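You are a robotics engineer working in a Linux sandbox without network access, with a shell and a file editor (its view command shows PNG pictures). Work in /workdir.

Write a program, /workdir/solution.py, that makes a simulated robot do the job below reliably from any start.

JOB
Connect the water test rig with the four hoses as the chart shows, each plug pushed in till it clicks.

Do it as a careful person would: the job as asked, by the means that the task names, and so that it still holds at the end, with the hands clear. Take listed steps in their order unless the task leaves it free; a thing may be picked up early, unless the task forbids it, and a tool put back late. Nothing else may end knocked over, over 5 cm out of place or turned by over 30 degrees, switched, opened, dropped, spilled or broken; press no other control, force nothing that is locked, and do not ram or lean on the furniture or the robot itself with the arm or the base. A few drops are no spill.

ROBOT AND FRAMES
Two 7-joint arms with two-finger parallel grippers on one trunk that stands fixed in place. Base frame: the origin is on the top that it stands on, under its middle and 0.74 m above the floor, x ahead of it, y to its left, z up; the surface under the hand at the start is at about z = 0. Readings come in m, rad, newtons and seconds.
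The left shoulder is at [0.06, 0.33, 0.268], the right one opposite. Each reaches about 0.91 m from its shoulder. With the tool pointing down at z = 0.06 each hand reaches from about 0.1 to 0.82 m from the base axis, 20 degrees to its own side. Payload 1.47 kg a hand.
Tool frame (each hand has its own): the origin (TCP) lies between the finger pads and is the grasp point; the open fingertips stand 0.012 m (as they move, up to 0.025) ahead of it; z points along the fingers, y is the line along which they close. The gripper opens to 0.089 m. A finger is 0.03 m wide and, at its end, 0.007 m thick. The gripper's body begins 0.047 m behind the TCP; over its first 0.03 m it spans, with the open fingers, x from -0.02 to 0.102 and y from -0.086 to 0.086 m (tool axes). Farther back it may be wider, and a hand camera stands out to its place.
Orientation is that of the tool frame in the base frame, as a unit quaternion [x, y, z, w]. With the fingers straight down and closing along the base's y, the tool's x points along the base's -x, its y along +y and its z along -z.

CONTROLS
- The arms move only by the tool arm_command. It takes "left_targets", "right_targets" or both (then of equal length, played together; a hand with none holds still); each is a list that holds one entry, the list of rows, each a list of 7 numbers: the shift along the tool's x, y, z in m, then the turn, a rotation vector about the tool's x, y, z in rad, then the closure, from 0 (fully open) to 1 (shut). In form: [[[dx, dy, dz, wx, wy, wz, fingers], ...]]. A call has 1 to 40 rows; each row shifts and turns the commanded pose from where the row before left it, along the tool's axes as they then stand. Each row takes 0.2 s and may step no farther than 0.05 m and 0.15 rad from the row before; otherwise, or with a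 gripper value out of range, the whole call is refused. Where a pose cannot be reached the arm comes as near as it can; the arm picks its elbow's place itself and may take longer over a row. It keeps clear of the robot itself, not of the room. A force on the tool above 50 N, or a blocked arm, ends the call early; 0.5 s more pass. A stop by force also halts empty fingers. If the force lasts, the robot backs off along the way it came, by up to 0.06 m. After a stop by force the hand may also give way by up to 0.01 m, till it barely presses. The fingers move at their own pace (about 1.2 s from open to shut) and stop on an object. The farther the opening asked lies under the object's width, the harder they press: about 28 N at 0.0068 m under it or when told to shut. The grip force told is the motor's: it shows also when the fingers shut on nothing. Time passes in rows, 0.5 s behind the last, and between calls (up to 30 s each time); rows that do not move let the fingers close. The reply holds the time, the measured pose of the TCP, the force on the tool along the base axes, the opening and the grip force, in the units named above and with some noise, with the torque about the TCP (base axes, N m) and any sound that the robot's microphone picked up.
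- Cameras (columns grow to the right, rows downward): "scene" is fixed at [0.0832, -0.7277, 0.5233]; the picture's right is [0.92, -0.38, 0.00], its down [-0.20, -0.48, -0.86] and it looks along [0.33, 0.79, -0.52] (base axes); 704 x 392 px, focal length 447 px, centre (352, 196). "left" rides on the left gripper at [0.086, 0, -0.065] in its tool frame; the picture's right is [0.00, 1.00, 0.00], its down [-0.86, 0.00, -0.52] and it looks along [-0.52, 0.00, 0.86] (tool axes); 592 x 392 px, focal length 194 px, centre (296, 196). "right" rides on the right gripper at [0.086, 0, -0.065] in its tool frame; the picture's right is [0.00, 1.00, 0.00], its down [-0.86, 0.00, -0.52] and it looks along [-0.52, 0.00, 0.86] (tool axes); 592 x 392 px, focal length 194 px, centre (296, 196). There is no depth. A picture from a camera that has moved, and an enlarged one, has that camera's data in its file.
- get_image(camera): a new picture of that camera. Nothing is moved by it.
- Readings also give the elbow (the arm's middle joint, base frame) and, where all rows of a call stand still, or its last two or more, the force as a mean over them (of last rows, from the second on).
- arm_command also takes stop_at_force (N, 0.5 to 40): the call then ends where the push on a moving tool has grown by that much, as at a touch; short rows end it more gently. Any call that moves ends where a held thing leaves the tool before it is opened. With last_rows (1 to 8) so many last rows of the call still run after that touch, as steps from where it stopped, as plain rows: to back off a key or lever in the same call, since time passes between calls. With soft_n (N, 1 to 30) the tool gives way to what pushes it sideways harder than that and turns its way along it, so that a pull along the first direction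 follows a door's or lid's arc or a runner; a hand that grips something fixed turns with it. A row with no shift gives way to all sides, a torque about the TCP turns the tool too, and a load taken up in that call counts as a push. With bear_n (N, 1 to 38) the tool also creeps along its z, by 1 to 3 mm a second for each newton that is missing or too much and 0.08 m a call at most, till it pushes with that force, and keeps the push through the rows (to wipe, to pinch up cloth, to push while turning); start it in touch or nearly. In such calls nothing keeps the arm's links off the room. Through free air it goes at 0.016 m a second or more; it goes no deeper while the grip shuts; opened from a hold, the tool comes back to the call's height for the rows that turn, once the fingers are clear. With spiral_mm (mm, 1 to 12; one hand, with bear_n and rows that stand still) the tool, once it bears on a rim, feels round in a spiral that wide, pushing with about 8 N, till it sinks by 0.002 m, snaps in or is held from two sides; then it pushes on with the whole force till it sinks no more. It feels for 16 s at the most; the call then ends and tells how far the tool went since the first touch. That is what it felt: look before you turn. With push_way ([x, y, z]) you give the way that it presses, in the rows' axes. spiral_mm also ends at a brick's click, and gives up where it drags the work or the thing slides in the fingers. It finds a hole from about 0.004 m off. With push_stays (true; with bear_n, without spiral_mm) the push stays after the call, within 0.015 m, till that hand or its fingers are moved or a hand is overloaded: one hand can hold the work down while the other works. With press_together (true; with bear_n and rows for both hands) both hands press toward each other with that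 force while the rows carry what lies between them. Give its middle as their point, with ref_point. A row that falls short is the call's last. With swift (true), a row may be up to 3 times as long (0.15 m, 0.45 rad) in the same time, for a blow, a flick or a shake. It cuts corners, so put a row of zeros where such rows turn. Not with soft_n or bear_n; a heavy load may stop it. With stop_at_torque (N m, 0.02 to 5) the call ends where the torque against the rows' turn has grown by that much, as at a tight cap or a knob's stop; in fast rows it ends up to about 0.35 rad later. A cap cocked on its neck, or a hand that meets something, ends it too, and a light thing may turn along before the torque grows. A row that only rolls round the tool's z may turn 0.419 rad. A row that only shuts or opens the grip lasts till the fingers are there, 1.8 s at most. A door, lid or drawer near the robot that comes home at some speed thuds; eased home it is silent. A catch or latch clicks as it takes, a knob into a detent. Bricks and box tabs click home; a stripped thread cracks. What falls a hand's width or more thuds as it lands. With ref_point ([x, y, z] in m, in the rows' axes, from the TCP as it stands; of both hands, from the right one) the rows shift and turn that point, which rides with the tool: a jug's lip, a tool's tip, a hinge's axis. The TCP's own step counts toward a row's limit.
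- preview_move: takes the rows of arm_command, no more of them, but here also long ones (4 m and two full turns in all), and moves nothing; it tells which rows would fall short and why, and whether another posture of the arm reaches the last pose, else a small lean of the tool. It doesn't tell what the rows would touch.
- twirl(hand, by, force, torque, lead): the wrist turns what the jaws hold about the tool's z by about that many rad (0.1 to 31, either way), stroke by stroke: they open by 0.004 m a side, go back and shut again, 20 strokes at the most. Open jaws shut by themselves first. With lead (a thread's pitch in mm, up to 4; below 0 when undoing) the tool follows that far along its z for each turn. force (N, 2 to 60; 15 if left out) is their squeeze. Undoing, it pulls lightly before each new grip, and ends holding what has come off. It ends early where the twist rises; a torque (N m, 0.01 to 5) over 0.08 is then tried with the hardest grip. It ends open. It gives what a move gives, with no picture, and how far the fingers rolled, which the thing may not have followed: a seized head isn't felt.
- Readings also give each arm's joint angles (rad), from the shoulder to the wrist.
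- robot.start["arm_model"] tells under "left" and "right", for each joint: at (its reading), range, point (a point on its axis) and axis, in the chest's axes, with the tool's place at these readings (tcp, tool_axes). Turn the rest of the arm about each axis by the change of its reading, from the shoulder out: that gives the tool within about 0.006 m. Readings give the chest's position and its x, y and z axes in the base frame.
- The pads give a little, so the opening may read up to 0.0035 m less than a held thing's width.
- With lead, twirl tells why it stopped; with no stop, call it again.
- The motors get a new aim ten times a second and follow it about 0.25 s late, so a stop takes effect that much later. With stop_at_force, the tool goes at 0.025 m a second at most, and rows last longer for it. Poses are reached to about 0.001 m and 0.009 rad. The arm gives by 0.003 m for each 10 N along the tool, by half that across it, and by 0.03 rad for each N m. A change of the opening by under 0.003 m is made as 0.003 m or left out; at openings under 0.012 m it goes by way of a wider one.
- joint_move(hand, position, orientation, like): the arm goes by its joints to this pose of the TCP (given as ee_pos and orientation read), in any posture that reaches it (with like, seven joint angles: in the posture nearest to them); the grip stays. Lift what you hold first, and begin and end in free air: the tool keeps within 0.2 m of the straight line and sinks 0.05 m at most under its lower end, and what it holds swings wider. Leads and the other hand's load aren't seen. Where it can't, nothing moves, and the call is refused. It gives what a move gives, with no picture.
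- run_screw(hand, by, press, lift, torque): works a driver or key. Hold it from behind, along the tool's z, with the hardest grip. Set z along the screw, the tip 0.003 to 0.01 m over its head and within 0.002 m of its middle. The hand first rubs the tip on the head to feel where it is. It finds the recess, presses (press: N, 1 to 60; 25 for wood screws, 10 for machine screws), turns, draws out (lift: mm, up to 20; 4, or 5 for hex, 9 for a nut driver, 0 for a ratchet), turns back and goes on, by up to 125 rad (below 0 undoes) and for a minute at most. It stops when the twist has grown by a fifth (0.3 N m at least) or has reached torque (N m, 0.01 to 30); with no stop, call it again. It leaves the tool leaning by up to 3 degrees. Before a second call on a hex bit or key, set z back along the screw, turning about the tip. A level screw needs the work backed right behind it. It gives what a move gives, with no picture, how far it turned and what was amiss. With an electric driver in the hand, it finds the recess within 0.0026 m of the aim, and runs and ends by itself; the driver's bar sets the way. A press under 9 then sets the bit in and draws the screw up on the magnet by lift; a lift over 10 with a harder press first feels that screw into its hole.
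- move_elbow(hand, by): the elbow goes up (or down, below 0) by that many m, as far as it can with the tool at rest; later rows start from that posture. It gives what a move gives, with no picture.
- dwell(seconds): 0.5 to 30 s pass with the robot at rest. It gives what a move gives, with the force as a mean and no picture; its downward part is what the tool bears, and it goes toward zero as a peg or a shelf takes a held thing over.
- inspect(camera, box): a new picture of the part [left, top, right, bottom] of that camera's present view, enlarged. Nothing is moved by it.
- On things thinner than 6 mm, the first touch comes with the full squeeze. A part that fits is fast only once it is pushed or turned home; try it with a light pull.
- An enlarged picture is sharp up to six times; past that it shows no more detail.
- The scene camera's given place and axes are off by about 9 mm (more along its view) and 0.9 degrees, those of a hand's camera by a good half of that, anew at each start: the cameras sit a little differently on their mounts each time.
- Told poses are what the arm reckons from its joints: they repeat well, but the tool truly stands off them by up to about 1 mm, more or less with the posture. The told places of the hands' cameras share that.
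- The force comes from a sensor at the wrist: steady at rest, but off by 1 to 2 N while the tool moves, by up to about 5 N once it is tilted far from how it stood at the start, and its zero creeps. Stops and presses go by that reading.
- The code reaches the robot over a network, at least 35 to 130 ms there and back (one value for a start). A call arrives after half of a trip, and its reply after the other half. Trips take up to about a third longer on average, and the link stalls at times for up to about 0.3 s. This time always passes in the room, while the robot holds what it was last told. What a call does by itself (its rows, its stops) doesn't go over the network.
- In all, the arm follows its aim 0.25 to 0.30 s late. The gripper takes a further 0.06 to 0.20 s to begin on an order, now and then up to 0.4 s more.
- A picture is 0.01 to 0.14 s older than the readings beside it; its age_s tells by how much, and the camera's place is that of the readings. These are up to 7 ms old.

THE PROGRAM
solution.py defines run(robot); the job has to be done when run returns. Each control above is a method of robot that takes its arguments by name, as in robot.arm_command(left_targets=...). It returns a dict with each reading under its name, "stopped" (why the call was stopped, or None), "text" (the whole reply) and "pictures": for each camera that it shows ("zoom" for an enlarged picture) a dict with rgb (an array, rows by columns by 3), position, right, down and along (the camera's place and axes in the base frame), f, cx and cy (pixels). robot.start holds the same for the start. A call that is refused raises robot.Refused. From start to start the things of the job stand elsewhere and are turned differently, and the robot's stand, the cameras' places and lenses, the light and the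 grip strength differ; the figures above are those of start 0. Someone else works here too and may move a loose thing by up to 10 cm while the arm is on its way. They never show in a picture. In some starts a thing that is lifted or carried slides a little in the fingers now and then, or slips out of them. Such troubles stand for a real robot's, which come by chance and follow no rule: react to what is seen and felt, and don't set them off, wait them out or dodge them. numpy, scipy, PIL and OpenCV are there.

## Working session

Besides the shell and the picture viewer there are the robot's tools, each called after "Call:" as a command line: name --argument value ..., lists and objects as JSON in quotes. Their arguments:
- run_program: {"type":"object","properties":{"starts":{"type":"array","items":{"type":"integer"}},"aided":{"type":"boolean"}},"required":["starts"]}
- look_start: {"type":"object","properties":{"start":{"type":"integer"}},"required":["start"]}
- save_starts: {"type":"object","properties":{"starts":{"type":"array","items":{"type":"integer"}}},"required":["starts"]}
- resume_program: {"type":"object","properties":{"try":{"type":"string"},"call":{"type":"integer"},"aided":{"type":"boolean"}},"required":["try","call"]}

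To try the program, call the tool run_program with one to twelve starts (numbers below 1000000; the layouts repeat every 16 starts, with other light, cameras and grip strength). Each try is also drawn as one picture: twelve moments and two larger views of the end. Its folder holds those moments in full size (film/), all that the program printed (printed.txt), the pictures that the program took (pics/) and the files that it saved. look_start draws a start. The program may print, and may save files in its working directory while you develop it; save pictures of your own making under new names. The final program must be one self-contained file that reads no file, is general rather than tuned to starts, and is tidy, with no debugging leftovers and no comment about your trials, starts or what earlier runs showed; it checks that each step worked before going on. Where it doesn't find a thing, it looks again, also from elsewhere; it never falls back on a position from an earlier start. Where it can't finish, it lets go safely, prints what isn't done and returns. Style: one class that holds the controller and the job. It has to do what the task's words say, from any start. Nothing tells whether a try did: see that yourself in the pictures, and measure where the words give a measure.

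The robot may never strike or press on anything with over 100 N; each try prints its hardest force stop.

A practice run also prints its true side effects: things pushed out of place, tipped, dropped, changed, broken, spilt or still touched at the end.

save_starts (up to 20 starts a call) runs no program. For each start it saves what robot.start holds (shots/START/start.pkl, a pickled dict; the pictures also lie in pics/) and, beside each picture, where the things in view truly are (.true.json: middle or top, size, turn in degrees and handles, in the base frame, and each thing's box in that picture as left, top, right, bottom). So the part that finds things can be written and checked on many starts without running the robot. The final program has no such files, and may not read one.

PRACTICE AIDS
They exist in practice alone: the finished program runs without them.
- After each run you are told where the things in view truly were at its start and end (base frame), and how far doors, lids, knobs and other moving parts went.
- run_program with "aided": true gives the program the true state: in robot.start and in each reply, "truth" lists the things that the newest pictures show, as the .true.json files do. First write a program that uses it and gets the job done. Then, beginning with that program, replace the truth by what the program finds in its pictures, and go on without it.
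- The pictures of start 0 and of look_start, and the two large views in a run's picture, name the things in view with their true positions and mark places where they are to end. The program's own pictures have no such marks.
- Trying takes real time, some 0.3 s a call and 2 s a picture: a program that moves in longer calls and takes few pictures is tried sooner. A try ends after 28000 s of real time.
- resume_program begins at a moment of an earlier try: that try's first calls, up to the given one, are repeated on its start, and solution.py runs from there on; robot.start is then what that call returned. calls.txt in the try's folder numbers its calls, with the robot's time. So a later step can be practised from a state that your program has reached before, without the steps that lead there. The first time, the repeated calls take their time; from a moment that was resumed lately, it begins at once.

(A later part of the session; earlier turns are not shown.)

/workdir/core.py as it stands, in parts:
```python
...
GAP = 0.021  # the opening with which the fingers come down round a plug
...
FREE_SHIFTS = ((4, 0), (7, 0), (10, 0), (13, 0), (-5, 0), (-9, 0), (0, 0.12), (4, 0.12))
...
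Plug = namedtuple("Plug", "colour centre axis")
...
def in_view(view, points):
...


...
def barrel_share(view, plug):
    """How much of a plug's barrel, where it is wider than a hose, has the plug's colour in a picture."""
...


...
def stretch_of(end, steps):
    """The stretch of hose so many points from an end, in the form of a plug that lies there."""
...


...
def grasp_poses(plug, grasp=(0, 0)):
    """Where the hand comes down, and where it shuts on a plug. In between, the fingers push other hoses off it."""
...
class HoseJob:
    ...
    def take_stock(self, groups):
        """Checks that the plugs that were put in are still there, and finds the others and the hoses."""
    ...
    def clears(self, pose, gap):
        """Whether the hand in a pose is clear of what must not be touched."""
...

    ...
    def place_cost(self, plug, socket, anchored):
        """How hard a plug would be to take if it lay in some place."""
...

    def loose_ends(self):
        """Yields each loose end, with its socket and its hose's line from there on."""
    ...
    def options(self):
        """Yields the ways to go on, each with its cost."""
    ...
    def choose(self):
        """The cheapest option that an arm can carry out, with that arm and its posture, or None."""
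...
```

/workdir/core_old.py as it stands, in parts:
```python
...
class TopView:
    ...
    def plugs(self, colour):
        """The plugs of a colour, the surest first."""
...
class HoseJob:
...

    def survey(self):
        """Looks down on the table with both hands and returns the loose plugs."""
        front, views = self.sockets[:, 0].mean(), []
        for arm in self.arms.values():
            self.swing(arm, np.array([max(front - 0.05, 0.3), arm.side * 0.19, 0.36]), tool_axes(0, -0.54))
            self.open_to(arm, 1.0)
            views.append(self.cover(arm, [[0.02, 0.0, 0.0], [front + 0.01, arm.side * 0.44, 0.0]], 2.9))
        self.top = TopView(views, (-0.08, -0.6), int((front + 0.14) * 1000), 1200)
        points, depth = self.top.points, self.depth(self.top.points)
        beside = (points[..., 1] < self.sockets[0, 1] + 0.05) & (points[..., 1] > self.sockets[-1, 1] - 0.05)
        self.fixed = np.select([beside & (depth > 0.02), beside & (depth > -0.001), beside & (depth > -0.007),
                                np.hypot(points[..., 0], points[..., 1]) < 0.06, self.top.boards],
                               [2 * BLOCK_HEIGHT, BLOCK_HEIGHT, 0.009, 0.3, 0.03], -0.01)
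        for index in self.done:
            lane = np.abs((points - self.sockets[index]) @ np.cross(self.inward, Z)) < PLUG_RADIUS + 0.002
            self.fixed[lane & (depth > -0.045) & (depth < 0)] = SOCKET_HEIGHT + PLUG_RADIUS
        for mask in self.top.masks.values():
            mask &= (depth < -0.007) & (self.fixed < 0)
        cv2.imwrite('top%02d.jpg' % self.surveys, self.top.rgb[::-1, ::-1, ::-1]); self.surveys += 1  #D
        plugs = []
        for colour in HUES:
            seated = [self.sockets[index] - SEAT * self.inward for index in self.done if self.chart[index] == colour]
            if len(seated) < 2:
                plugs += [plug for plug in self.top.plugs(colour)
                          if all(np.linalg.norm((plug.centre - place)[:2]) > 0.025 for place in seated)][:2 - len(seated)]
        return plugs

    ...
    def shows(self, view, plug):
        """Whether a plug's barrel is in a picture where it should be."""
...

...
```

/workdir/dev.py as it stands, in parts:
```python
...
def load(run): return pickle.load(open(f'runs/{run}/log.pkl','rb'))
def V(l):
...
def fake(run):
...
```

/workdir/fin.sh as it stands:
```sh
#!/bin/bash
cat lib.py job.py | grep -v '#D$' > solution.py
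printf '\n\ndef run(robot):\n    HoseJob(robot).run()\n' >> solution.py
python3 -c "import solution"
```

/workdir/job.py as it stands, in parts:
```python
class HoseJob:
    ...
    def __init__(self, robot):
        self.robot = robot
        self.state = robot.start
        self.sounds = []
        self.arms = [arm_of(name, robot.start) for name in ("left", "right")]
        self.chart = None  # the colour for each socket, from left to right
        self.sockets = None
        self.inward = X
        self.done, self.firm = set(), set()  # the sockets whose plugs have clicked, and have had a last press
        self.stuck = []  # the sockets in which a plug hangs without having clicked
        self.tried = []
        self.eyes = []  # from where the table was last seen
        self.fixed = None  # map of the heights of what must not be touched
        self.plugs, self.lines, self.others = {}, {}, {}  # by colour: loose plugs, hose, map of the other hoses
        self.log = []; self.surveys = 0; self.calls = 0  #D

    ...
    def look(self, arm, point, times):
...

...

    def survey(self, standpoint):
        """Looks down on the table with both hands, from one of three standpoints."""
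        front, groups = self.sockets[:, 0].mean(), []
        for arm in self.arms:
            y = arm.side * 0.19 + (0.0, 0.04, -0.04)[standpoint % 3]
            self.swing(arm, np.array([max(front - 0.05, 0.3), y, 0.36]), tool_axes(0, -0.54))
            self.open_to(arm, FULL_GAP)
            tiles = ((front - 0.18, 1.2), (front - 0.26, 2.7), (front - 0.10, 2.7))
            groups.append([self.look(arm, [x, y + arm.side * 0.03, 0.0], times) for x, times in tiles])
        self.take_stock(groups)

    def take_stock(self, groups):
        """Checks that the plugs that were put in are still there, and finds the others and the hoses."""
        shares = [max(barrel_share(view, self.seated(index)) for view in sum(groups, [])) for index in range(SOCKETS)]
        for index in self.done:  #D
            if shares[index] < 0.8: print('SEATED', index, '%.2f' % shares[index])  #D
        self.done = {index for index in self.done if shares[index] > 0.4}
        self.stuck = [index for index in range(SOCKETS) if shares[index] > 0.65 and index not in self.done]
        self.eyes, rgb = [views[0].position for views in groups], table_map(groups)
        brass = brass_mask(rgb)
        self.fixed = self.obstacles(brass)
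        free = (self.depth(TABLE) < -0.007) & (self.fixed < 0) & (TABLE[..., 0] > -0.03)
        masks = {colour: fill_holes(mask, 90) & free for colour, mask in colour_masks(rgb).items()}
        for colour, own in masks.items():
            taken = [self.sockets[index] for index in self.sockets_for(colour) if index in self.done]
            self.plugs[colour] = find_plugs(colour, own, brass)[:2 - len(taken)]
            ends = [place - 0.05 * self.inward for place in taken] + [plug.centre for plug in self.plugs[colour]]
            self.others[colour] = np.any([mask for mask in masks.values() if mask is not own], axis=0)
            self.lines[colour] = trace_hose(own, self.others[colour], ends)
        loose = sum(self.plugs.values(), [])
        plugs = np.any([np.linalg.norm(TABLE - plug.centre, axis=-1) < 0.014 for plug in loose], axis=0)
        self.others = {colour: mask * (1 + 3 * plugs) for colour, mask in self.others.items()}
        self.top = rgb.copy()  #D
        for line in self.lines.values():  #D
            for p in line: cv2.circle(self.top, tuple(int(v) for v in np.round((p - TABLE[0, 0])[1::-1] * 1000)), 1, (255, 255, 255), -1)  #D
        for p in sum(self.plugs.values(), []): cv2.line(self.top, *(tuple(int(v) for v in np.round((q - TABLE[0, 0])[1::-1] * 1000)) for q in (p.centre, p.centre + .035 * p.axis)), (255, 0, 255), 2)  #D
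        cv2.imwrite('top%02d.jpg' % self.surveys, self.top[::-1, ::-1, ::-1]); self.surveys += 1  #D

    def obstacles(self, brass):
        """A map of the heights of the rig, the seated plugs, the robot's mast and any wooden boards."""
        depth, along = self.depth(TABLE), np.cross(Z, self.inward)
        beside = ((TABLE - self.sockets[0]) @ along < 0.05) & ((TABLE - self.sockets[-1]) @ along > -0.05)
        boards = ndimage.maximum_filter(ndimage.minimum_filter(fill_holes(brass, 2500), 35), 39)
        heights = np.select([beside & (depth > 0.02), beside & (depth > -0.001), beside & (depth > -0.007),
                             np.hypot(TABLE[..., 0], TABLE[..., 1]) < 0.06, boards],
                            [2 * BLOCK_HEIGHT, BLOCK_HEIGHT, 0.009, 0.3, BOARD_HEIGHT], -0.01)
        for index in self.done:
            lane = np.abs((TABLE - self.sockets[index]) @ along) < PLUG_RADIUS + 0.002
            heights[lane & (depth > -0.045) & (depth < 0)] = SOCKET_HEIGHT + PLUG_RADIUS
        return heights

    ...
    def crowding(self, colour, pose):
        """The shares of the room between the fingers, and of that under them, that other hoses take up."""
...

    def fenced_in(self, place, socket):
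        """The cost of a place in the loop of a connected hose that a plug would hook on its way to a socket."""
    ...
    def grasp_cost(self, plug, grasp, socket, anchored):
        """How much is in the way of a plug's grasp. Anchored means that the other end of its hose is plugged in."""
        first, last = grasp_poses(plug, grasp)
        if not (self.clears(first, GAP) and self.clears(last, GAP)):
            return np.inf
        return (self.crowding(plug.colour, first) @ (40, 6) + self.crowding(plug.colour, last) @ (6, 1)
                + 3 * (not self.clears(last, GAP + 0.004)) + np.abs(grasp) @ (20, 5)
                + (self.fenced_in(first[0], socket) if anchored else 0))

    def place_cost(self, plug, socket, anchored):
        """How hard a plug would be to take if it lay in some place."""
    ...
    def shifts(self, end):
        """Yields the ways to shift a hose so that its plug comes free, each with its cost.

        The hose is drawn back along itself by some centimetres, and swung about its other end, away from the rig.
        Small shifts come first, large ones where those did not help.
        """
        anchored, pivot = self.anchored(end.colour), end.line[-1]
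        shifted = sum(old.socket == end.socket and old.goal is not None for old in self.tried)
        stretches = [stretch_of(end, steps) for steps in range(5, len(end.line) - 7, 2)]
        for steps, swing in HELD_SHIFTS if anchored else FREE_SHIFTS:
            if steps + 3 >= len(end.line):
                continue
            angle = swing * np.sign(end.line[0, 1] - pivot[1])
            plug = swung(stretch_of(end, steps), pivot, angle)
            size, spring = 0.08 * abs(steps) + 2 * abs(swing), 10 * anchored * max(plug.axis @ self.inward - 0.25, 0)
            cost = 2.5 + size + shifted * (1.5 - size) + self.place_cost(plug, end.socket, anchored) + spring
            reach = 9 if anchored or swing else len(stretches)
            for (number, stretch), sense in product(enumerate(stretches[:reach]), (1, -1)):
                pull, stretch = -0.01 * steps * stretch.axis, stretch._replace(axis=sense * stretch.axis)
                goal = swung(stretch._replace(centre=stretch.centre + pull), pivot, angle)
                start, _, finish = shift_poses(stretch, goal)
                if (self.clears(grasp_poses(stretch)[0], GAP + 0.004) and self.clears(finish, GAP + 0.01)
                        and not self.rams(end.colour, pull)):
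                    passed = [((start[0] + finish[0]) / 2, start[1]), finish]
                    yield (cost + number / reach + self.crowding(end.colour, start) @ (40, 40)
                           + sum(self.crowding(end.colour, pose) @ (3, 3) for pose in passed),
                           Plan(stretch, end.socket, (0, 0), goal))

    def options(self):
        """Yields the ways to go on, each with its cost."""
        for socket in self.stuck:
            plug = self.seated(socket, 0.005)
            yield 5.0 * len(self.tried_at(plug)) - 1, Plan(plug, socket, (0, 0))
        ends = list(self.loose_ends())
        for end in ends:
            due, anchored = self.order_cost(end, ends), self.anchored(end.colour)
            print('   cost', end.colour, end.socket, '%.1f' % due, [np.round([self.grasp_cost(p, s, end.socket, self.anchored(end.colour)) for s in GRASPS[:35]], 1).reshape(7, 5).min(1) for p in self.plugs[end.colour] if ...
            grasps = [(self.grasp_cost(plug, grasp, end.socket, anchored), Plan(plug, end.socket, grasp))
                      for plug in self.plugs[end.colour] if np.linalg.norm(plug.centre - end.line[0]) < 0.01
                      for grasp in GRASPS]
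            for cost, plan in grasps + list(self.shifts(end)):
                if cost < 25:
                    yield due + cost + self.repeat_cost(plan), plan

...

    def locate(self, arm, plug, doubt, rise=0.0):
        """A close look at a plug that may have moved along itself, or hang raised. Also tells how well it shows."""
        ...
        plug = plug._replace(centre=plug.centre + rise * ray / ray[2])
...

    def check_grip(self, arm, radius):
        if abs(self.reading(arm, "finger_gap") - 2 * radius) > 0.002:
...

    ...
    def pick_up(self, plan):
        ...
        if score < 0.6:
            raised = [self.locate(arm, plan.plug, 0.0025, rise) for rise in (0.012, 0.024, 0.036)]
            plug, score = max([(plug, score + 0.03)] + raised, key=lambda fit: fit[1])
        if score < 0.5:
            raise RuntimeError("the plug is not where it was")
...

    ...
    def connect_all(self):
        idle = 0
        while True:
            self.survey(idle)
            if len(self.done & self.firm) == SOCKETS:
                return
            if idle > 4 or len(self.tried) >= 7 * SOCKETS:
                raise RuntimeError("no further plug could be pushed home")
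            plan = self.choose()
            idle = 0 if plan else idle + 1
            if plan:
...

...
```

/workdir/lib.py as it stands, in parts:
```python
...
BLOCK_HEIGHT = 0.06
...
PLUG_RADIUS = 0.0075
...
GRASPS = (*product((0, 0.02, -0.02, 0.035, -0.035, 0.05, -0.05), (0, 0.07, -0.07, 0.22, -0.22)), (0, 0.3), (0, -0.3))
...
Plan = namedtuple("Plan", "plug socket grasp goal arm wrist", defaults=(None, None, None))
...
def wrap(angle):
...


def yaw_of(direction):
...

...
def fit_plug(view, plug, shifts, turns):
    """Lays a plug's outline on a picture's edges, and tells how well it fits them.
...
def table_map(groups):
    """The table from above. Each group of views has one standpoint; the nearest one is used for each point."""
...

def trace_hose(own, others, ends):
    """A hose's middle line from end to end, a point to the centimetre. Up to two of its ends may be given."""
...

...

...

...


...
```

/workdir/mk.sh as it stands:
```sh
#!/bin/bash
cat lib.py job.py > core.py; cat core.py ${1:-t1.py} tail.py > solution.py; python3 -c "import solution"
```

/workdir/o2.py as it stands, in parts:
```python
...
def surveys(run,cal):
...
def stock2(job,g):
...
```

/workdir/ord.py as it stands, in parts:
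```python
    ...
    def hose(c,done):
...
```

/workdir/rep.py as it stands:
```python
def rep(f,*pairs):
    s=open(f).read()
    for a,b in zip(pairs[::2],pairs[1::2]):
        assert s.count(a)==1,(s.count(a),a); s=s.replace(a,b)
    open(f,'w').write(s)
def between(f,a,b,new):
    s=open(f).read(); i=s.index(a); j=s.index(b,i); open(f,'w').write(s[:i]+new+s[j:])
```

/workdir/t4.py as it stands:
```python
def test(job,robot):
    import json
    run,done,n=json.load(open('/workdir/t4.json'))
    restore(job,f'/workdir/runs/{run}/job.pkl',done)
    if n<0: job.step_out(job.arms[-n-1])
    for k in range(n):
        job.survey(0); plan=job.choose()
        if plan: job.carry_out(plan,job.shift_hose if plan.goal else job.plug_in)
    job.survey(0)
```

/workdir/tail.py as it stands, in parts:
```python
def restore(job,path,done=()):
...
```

```bash
cd /workdir && sed -i "s/if j\['position'\]\[2\]>.38 and.*/if j['position'][2]>.44 and j['along'][2]<-.98:/" o2.py && python3 o2.py 039_start108 042_start108 0,1,2,3,5,7 | cut -c1-150 | grep -v "plug \(red\|green\)"
```

```text
14
-- 0
   plug yellow 1.00 [ 305. -215.] -93
   plug yellow 1.00 [352. 232.] 83
   plug blue 1.00 [284. 116.] 113
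   plug blue 1.00 [ 345. -320.] -96
   cost red 5 37.0 [array([0. , 0.4, 8. , 0.7, 8.5, 1. , 2.4])]
   cost red 7 7.9 [array([0. , 0.4, 5.8, 2. , 5.3, 9.1, 1.9])]
   cost yellow 2 16.1 [array([inf, inf, inf, inf, inf, inf, inf])]
   cost yellow 6 5.7 [array([ 3.1,  2.2,  4.3,  2.5,  5.7,  2.7, 10.2])]
   cost green 1 14.9 [array([0.1, 0.5, 6.6, 0.7, 7. , 1. , 2.5])]
   cost green 4 27.7 [array([0. , 0.4, 5.8, 0.7, 6. , 1. , 2.2])]
   cost blue 0 13.1 [array([ 0. ,  0.4,  8. ,  1.1, 11.6,  2.5,  7.8])]
   cost blue 3 31.4 [array([inf, inf, inf, inf, inf, inf, inf])]
PLAN yellow [305 -215 -93] socket 6 comb20 lean-0.22 R cost 7.8 call 0
-- 1
   plug yellow 1.00 [ 309. -217.] -96
   plug yellow 1.00 [352. 230.] 83
   plug blue 1.00 [308. 125.] 105
   plug blue 1.00 [ 348. -319.] -95
   cost red 5 37.1 [array([0. , 0.4, 7.8, 0.7, 8. , 1. , 2.5])]
   cost red 7 7.9 [array([0. , 0.4, 5.9, 1.2, 6.1, 6.2, 2.1])]
   cost yellow 2 14.3 [array([inf, inf, inf, inf, inf, inf, inf])]
   cost yellow 6 5.5 [array([ 1.3,  0.9,  2.9,  1.1,  7.4,  1.3, 11.2])]
   cost green 1 14.9 [array([0. , 0.4, 8.2, 0.7, 7.8, 1. , 2.6])]
   cost green 4 27.7 [array([0. , 0.4, 5.8, 0.7, 5.6, 1. , 2. ])]
   cost blue 0 12.7 [array([0.1, 1.7, 8.6, 2.6, 8.1, 8.1, 2.1])]
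   cost blue 3 28.9 [array([inf, inf, inf, inf, inf, inf, inf])]
PLAN yellow [309 -217 -96] socket 6 comb20 lean-0.07 R cost 6.4 call 0
-- 2
   plug yellow 1.00 [311. 130.] 68
   plug blue 1.00 [276. 116.] 112
   plug blue 1.00 [ 349. -318.] -93
   cost red 5 37.2 [array([1.3, 1.7, 9. , 2. , 8.7, 1.6, 2.7])]
   cost red 7 8.3 [array([ 0. ,  0.4,  5.9,  2. ,  6.7, 10.9,  2. ])]
   cost yellow 2 0.0 [array([0.5, 1.8, 0.5, 8.6, 1.2, 9. , 1.5])]
   cost green 1 14.8 [array([0. , 0.4, 6.5, 0.7, 7.4, 1. , 2.9])]
   cost green 4 27.7 [array([0. , 0.4, 5.6, 0.7, 5.9, 1. , 2.1])]
   cost blue 0 13.2 [array([ 1.7,  6.3,  9. ,  7.3, 12.6,  4.5, 11.2])]
   cost blue 3 31.5 [array([inf, inf, inf, inf, inf, inf, inf])]
PLAN yellow [311 130 68] socket 2   L cost 0.5 call 0
-- 3
   plug blue 0.98 [ 362. -353.] -85
   plug blue 0.97 [307.  76.] 98
   cost red 5 36.9 [array([0. , 0.4, 8.3, 0.7, 8.1, 1. , 2.2])]
   cost red 7 7.9 [array([ 0. ,  0.4,  5.9,  2.3,  7.2, 10.8,  2.1])]
   cost green 1 14.8 [array([0. , 0.4, 8.9, 0.7, 8.7, 1. , 2.6])]
   cost green 4 27.7 [array([0. , 0.4, 5.5, 0.7, 5.3, 1. , 1.5])]
   cost blue 0 9.6 [array([inf, inf, inf, inf, inf, inf, inf])]
   cost blue 3 33.3 [array([inf, inf, inf, inf, inf, inf, inf])]
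PLAN red [308 -298 -85] socket 7   R cost 7.9 call 0
-- 5
   plug blue 0.97 [306.  76.] 98
   plug blue 0.93 [ 362. -355.] -84
   cost green 1 13.2 [array([0. , 0.4, 9.8, 0.7, 9.4, 1. , 2.1])]
   cost green 4 18.3 [array([10.5, 13.4,  5.1,  4.4,  5.4,  2.6,  3.9])]
   cost blue 0 8.6 [array([inf, inf, inf, inf, inf, inf, inf])]
   cost blue 3 27.7 [array([inf, inf, inf, inf, inf, inf, inf])]
PLAN green [162 106 100] socket 1   L cost 13.2 call 0
-- 7
   plug blue 0.97 [307.  76.] 98
   plug blue 0.92 [ 362. -354.] -84
   cost green 4 0.0 [array([0. , 0.4, 5.4, 0.7, 5.9, 1. , 3.2])]
   cost blue 0 8.6 [array([inf, inf, inf, inf, inf, inf, inf])]
   cost blue 3 27.7 [array([inf, inf, inf, inf, inf, inf, inf])]
PLAN green [169 -166 -83] socket 4   Rf cost 0.0 call 0
```

View /workdir/v/a.png

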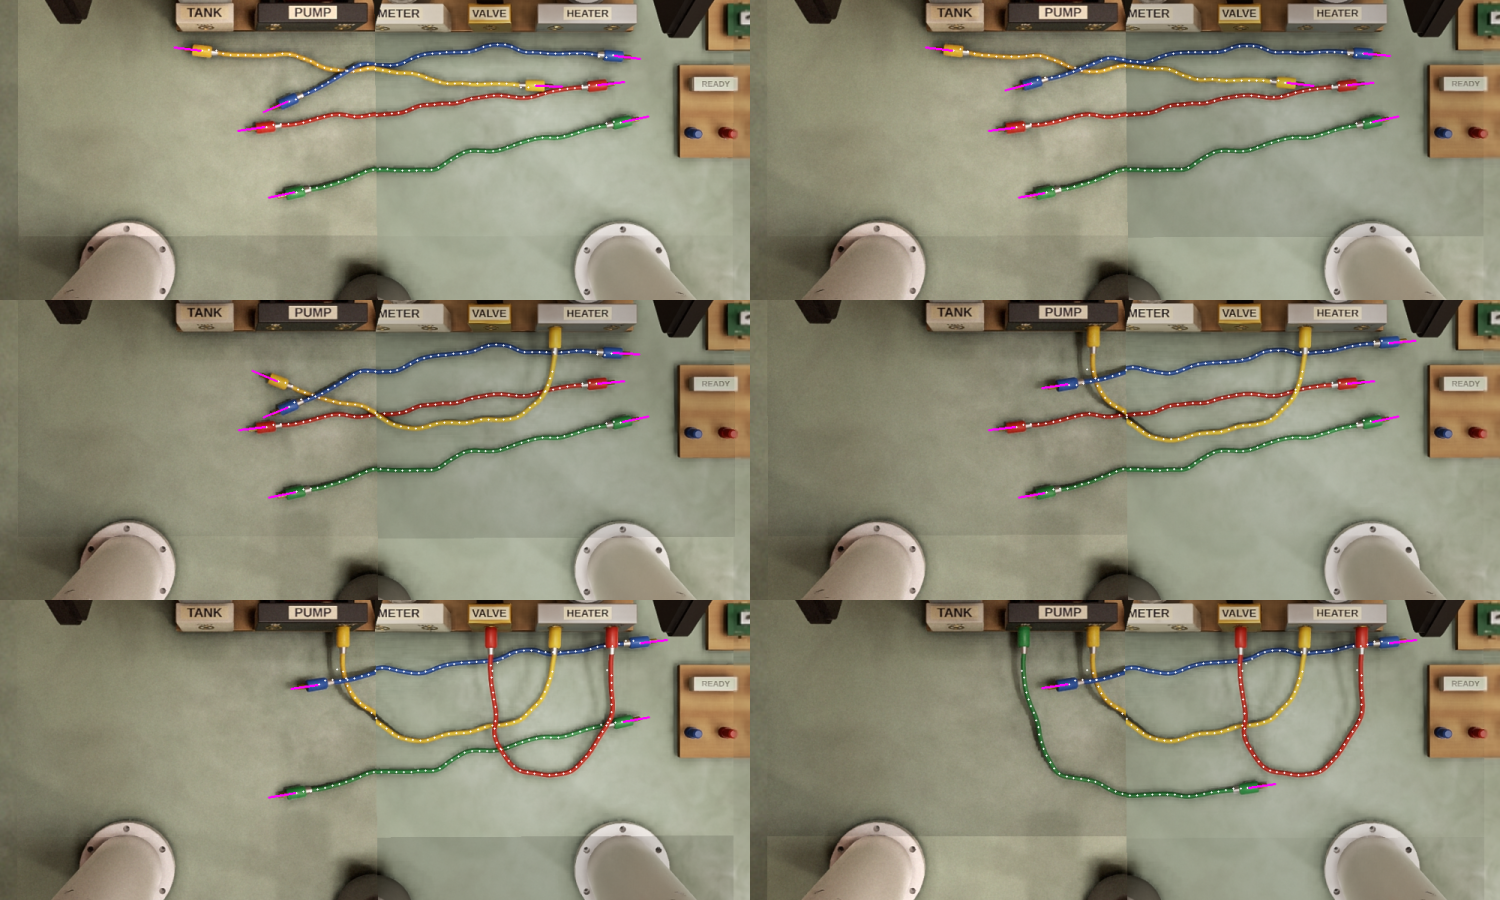

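```bash
cd /workdir && cat > o3.py <<'E'
from o2 import *
job=fake('042_start108'); G=surveys('039_start108','042_start108')
for k in (3,5,8,9,10):
    with contextlib.redirect_stdout(io.StringIO()): stock2(job,G[k]); opts=sorted(job.options(),key=lambda o:o[0])
    print('--',k,job.done,[(round(c,1),np.round(p.plug.centre[:2]*1000),np.round(p.goal.centre[:2]*1000)) for c,p in opts if p.plug.colour=='blue' and p.goal][:2])
    if k==8:
      for end in job.loose_ends():
        st=[stretch_of(end,s) for s in range(5,len(end.line)-7,2)]
        print([(int(s.centre[0]*1000),int(s.centre[1]*1000),[int(job.clears(grasp_poses(s,(0,r))[0],GAP+.004)) for r in (0,.3,-.3)]) for s in st])
        print([job.place_cost(stretch_of(end,s),end.socket,False) for s,_ in FREE_SHIFTS])
    for p in job.plugs['blue']:
        eye=min(job.eyes,key=lambda e:np.linalg.norm(e-p.centre)); ray=eye-p.centre
        other=[g for g in G[k] if g[0].position is not eye][0]
        print(np.round(p.centre*1000),[[round(barrel_share(v,p._replace(centre=p.centre+r*ray/ray[2])),2) for r in np.arange(0,.05,.006)] for v in other if in_view(v,p.centre)])
E
python3 o3.py | sed 's/np.float64//g;s/array//g'
```

```text
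-- 3 {2, 6} []
[ 362. -353.    8.] [[(0.33), (0.19), (0.0), (0.0), (0.0), (0.0), (0.0), (0.0), (0.0)]]
[307.  76.   8.] [[(0.49), (0.39), (0.21), (0.21), (0.47), (0.78), (1.0), (0.93), (0.6)]]
-- 5 {2, 5, 6, 7} []
[306.  76.   8.] [[(0.5), (0.42), (0.19), (0.24), (0.51), (0.85), (1.0), (0.99), (0.64)]]
[ 362. -355.    8.] []
-- 8 {1, 2, 4, 5, 6, 7} []
[(314, 28, [0, 0, 1]), (320, 9, [0, 0, 1]), (327, -8, [0, 0, 1]), (325, -27, [0, 0, 1]), (322, -47, [0, 0, 0]), (323, -67, [0, 0, 0]), (328, -86, [0, 0, 0]), (333, -104, [0, 0, 1]), (335, -124, [0, 0, 0]), (335, -144, [0, 0, 0]), (335, -162, [0, 0, 0]), (346, -178, [0, 0, 0]), (351, -197, [0, 0, 0]), (351, -217, [0, 0, 0]), (350, -237, [0, 0, 0]), (350, -257, [0, 0, 0]), (351, -276, [0, 0, 0])]
[inf, (1.1), (0.35000000000000003), inf, (2.7847222222222223), (0.0), inf, inf]
[(357, -305, [0, 0, 0]), (353, -286, [0, 0, 0]), (350, -267, [0, 0, 0]), (350, -247, [0, 0, 0]), (350, -227, [0, 0, 0]), (351, -207, [0, 0, 0]), (349, -188, [0, 0, 0]), (341, -170, [0, 0, 0]), (332, -153, [0, 0, 0]), (335, -134, [0, 1, 0]), (335, -114, [0, 0, 0]), (331, -95, [0, 0, 0]), (324, -76, [0, 0, 0]), (322, -57, [0, 1, 0]), (323, -37, [0, 1, 0]), (327, -18, [0, 1, 0]), (323, 0, [0, 1, 0])]
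[inf, inf, inf, inf, inf, inf, inf, inf]
[307.  78.   8.] [[(0.42), (0.24), (0.1), (0.32), (0.62), (0.9), (0.88), (0.69), (0.4)]]
[ 362. -355.    8.] []
-- 9 {1, 2, 4, 5, 6, 7} []
[307.  74.   8.] [[(0.4), (0.21), (0.07), (0.28), (0.58), (0.89), (0.89), (0.74), (0.43)], [(0.19), (0.07), (0.0), (0.0), (0.0), (0.0), (0.0), (0.0), (0.0)]]
[ 362. -354.    8.] []
-- 10 {1, 2, 4, 5, 6, 7} []
[306.  81.   8.] [[(0.46), (0.33), (0.17), (0.26), (0.58), (0.94), (1.0), (0.96), (0.56)]]
[ 363. -355.    8.] [[(0.38), (0.49), (0.47), (0.25), (0.11), (0.0), (0.0), (0.0), (0.0)]]
```

```bash
cd /workdir && cat > o4.py <<'E'
from dev import *
import glob
from multiprocessing import Pool
def one(run):
    cv2.setNumThreads(1); cv2.imwrite=lambda *a:None
    L=load(run); job=fake(run); out=[]
    for k in sorted({l['survey'] for l in L if l['tag']=='survey'}):
        S=[l for l in L if l['tag']=='survey' and l['survey']==k]
        if len(S)<6 or len(S[0]['done'])==8: continue
        G=[[V(l) for l in S if l['hand']==h] for h in ('left','right')]
        job.done=set(S[0]['done'])
        with contextlib.redirect_stdout(io.StringIO()): job.take_stock(G)
        fits=[Plug(*l['fit']) for l in L if l['tag']=='locate' and l['survey']==k+1]
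        for p in sum(job.plugs.values(),[]):
            near,far=sorted(G,key=lambda g:np.linalg.norm(g[0].position-p.centre)); ray=near[0].position-p.centre
            sh=np.array([barrel_share(far[0],p._replace(centre=p.centre+r*ray/ray[2])) for r in np.arange(0,.05,.003)])
            out.append((run,k,p.colour,p.centre,sh,[f.centre[2] for f in fits if f.colour==p.colour and np.linalg.norm((f.centre-p.centre)[:2])<.03]))
    return out
if __name__=='__main__':
    runs=[os.path.basename(os.path.dirname(f)) for f in sorted(glob.glob('runs/03[256]_*/log.pkl'))]
    R=sum(Pool(os.cpu_count()).map(one,runs,1),[]); pickle.dump(R,open('v/raise.pkl','wb')); print(len(runs),len(R))
E
nproc; time python3 o4.py; python3 - <<'E'
import pickle,numpy as np
R=pickle.load(open('/workdir/v/raise.pkl','rb'))
for run,k,c,p,sh,f in R:
    if sh.max()>.7 and sh.max()>sh[:3].max()+.2 or (f and max(f)>.016): print(run[9:],k,c,np.round(p[:2]*1000),'base %.2f best %.2f at %d'%(sh[:3].max(),sh.max(),7.5+3*sh.argmax()),np.round(np.array(f)*1000))
E
```

```text
2
31 1381
56 0 green [267. 178.] base 0.49 best 0.93 at 19 []
57 5 yellow [ 360. -186.] base 0.08 best 1.00 at 34 [ 9. 36. 37. 36.]
57 8 yellow [ 336. -242.] base 0.47 best 1.00 at 31 []
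57 9 yellow [ 336. -242.] base 0.42 best 1.00 at 28 []
57 10 yellow [ 336. -242.] base 0.33 best 1.00 at 25 []
57 11 yellow [ 336. -242.] base 0.40 best 1.00 at 28 []
57 11 yellow [244. 194.] base 0.99 best 0.99 at 13 [ 8. 10. 26. 30. 11.]
71 2 red [320.  80.] base 0.00 best 0.99 at 34 []
76 3 blue [303.  73.] base 0.21 best 0.75 at 34 []
76 4 blue [303.  72.] base 0.22 best 0.72 at 34 []
76 5 blue [303.  72.] base 0.18 best 0.68 at 34 [ 7. 40. 40. 41.]
89 6 blue [360.  18.] base 0.00 best 1.00 at 34 [39.]
real	7m31.119s
user	13m28.489s
sys	0m19.056s
```

```bash
cd /workdir && python3 - <<'E'
from rep import *
rep('lib.py','''def trace_hose(own, others, ends):''','''def at_height(plug, overviews, height):
    """The plug moved to a height, along the line of sight on which the map shows it."""
    ray = min((view.position - plug.centre for view in overviews), key=np.linalg.norm)
    return plug._replace(centre=plug.centre + (height - plug.centre[2]) * ray / ray[2])


def true_place(plug, overviews):
    """A plug of the map, raised if the view from the farther standpoint shows that it rides on another hose."""
    view = max(overviews, key=lambda view: np.linalg.norm(view.position - plug.centre))
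    heights = np.arange(PLUG_RADIUS, BLOCK_HEIGHT, 0.003)
    shares = np.array([barrel_share(view, at_height(plug, overviews, height)) for height in heights])
    if shares.max() < max(0.6, shares[:3].max() + 0.35):
        return plug
    return at_height(plug, overviews, np.median(heights[shares > shares.max() - 0.1]))


def trace_hose(own, others, ends):''')
rep('job.py','''        self.eyes = []  # from where the table was last seen
''','''        self.idle = 0  # how many looks in a row have shown no way to go on
        self.overviews = []  # the last view of the whole table from each hand
''',
'''    def survey(self, standpoint):
        """Looks down on the table with both hands, from one of three standpoints."""''','''    def survey(self):
        """Looks down on the table with both hands; from elsewhere if the last look showed no way to go on."""''',
'[standpoint % 3]','[self.idle % 3]',
'self.eyes, rgb = [views[0].position for views in groups], table_map(groups)','self.overviews, rgb = [views[0] for views in groups], table_map(groups)',
'''        for index in self.done:
            lane =''','''        length = 0.045 if self.idle < 2 else 0.035  # at need, a finger may brush the hose behind a seated plug
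        for index in self.done:
            lane =''',
'(depth > -0.045) & (depth < 0)','(depth > -length) & (depth < 0)',
'''            return np.inf
        return (self.crowding(plug.colour, first) @ (40, 6) + self.crowding(plug.colour, last) @ (6, 1)
                + 3 * (not self.clears(last, GAP + 0.004)) + np.abs(grasp) @ (20, 5)
                + (self.fenced_in(first[0], socket) if anchored else 0))
''','''            return np.inf
        tight = not self.clears(last, GAP + 0.004)
        first, last = grasp_poses(at_height(plug, self.overviews, PLUG_RADIUS), grasp)
        return (self.crowding(plug.colour, first) @ (40, 6) + self.crowding(plug.colour, last) @ (6, 1)
                + 3 * tight + np.abs(grasp) @ (20, 5) + (self.fenced_in(first[0], socket) if anchored else 0))
''',
'''            cost = 2.5 + size + shifted * (1.5 - size) + self.place_cost(plug, end.socket, anchored) + spring
''','''            cost = 2.5 + size + shifted * (1.5 - size) + min(self.place_cost(plug, end.socket, anchored), 45) + spring
''',
'''        """Yields the ways to go on, each with its cost."""''','''        """Yields the ways to go on, each with its cost. Poor ways count only once there have been no others."""''',
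'''            grasps = [(self.grasp_cost(plug, grasp, end.socket, anchored), Plan(plug, end.socket, grasp))
                      for plug in self.plugs[end.colour] if np.linalg.norm(plug.centre - end.line[0]) < 0.01
                      for grasp in GRASPS]
''','''            plugs = [true_place(plug, self.overviews) for plug in self.plugs[end.colour]
                     if np.linalg.norm(plug.centre - end.line[0]) < 0.01]
            grasps = [(self.grasp_cost(plug, grasp, end.socket, anchored), Plan(plug, end.socket, grasp))
                      for plug, grasp in product(plugs, GRASPS)]
''',
'if cost < 25:','if cost < 25 + 10 * self.idle:',
'''        idle = 0
        while True:
            self.survey(idle)''','''        while True:
            self.survey()''',
'if idle > 4 or','if self.idle > 5 or',
'idle = 0 if plan else idle + 1','self.idle = 0 if plan else self.idle + 1',
'''            raised = [self.locate(arm, plan.plug, 0.0025, rise) for rise in (0.012, 0.024, 0.036)]
            plug, score = max([(plug, score + 0.03)] + raised, key=lambda fit: fit[1])
''','''            others = [self.locate(arm, at_height(plan.plug, self.overviews, height), 0.0025)
                      for height in np.arange(PLUG_RADIUS, 0.05, 0.012) if abs(height - plan.plug.centre[2]) > 0.004]
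            plug, score = max([(plug, score + 0.03)] + others, key=lambda fit: fit[1])
''')
between('job.py','    def locate(','    def check_grip','''    def locate(self, arm, plug, doubt):
        """A close look at a plug that may have moved along itself by doubt. Also tells how well it shows."""
        rise, across = max(plug.centre[2] - PLUG_RADIUS, 0), np.cross(Z, plug.axis)
        higher = at_height(plug, self.overviews, plug.centre[2] + (0.004 if rise > 0.008 else 0.002))
        shifts = np.array([doubt * plug.axis, 0.002 * across, higher.centre - plug.centre])
        turns = np.array([0.08 * across, (0.05 + 5 * rise) * Z])
        seen, score = fit_plug(self.look(arm, plug.centre, 3.5), plug, shifts, turns)  #D
        if rise > 0.008: print('NOTE raised %.0f %.0f %.2f' % (seen.centre[2] * 1000, np.degrees(seen.axis[2]), score))  #D
        self.log[-1].update(guess=tuple(plug), fit=tuple(seen))  #D
        print('   table fit', np.round((seen.centre - plug.centre) * 1000, 1), 'yaw %.1f tilt %.1f score %.2f' % (np.degrees(wrap(yaw_of(seen.axis) - yaw_of(plug.axis))), np.degrees(seen.axis[2]), score))  #D
        return seen, score  #D
        return fit_plug(self.look(arm, plug.centre, 3.5), plug, shifts, turns)

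''')
E
cat > t6.py <<'E'
def test(job,robot):
    import json
    run,done=json.load(open('/workdir/t6.json'))
    restore(job,f'/workdir/runs/{run}/job.pkl',done)
    job.connect_all(); print('All')
E
echo '["042_start108",[1,2,4,5,6,7]]' > t6.json; sed -i 's/job.survey(0)/job.survey()/g' t4.py; grep -n "eyes" job.py lib.py; ./mk.sh t6.py; python3 o2.py 039_start108 042_start108 0,1,2,3,5,7,8 | grep PLAN
```

```text
PLAN yellow [305 -215 -93] socket 6 comb20 lean-0.22 R cost 7.8 call 0
PLAN yellow [309 -217 -96] socket 6 comb20 lean-0.07 R cost 6.4 call 0
PLAN yellow [311 130 68] socket 2   L cost 0.5 call 0
PLAN red [308 -298 -85] socket 7   R cost 7.9 call 0
PLAN blue [304 86 98] socket 0   L cost 8.9 call 0
PLAN green [169 -166 -83] socket 4   Rf cost 0.0 call 0
PLAN blue [305 85 97] socket 0   L cost 9.4 call 0
```

Call:
resume_program --try "039_start108" --call 433

```text
start 108: the program ran to its end; ended at 1107 s after 362 calls; force stops 0; side effects: none; picture: runs/043_start108/film.png
truly, at the start (base frame, m): blue hose middle [0.34, -0.097, 0.006]; blue hose plug middle [0.283, 0.117, 0.008], turned -163.0 degrees; blue hose plug middle [0.345, -0.32, 0.007], turned 175.0 degrees; green hose middle [0.209, -0.111, 0.004]; green hose plug middle [0.161, 0.108, 0.008], turned -166.0 degrees; green hose plug middle [0.257, -0.331, 0.008], turned -169.0 degrees; yellow hose middle [0.327, 0.008, 0.007]; yellow hose plug middle [0.351, 0.231, 0.007], turned 174.0 degrees; yellow hose plug middle [0.306, -0.216, 0.007], turned 179.0 degrees; red hose middle [0.278, -0.075, 0.004]; red hose plug middle [0.249, 0.147, 0.008], turned 1.0 degrees; red hose plug middle [0.306, -0.298, 0.008], turned 12.0 degrees; hose chart middle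 [0.598, -0.035, 0.133], turned -89.0 degrees; blue button middle [0.243, -0.42, 0.019], turned -90.0 degrees; display module middle [0.307, -0.447, 0.015], turned -90.0 degrees; red button middle [0.243, -0.465, 0.019], turned -90.0 degrees
truly, at the end (base frame, m): blue hose middle [0.262, 0.101, 0.024]; blue hose plug middle [0.365, 0.222, 0.038], turned -122.0 degrees; blue hose plug middle [0.365, -0.022, 0.038], turned -92.0 degrees; green hose middle [0.267, 0.041, 0.023]; green hose plug middle [0.365, 0.138, 0.038], turned 154.0 degrees; green hose plug middle [0.365, -0.082, 0.038], turned -93.0 degrees; yellow hose middle [0.274, -0.094, 0.019]; yellow hose plug middle [0.365, 0.052, 0.038], turned 94.0 degrees; yellow hose plug middle [0.365, -0.238, 0.038], turned -137.0 degrees; red hose middle [0.252, -0.232, 0.019]; red hose plug middle [0.365, -0.158, 0.038], turned 98.0 degrees; red hose plug middle [0.365, -0.308, 0.038], turned 174.0 degrees; hose chart middle [0.598, -0.035, 0.133], turned -89.0 degrees; blue button middle [0.243, -0.42, 0.019], turned -90.0 degrees
```

```bash
cd /workdir && ALL=1 python3 tr.py 043_start108; ./fin.sh; awk 'length>120 {print FNR": "$0}' solution.py; python3 lint.py | head -3; md5sum solution.py; cp solution.py solution_v8.py; cp job.py job_v8.py; cp lib.py lib_v8.py
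cat > o5.py <<'E'
from o2 import *
import core,time
core.true_place=lambda p,o:p
job=fake('042_start108'); G=surveys('039_start108','042_start108')
for idle in range(6):
    job.idle=idle
    with contextlib.redirect_stdout(io.StringIO()) as f: stock2(job,G[8+idle]); job.choose()
    print(idle,[l for l in f.getvalue().split('\n') if 'PLAN' in l])
E
python3 o5.py
```

```text
== 043_start108
0 blue [305 86 98] S0 L c8.6 @9 raised 43 2 0.84 h-11,15 f7.5 p13.4
 1 blue [264 -140 -77] S3 lean-0.30 R c2.0 @54 h-11,24 f7.3 p13.3 0.3/0 0.2/0 0.1/-0 0.2/0 0.4/-1 0.2/-0 0.6/-0 0.0/-0 All
 unused def __init__
['print(f"{plan.plug.colour} hose: {failure}; looking again")', 'print("All eight plugs are in as the chart shows.")', 'print(f"Not done: {failure}. Not connected, counted from the left: {\', \'.join(missing)}.")']
4ae941c7e55f7eb8d57b46913ddf49bb  solution.py
0 []
1 []
2 ['PLAN blue [306 81 98] socket 0  lean-0.07 L cost 8.9 call 0']
3 ['PLAN blue [307 77 98] socket 0  lean-0.07 L cost 9.0 call 0']
4 ['PLAN blue [306 73 98] socket 0  lean-0.07 L cost 8.9 call 0']
5 ['PLAN blue [307 81 98] socket 0  lean-0.07 L cost 9.1 call 0']
```

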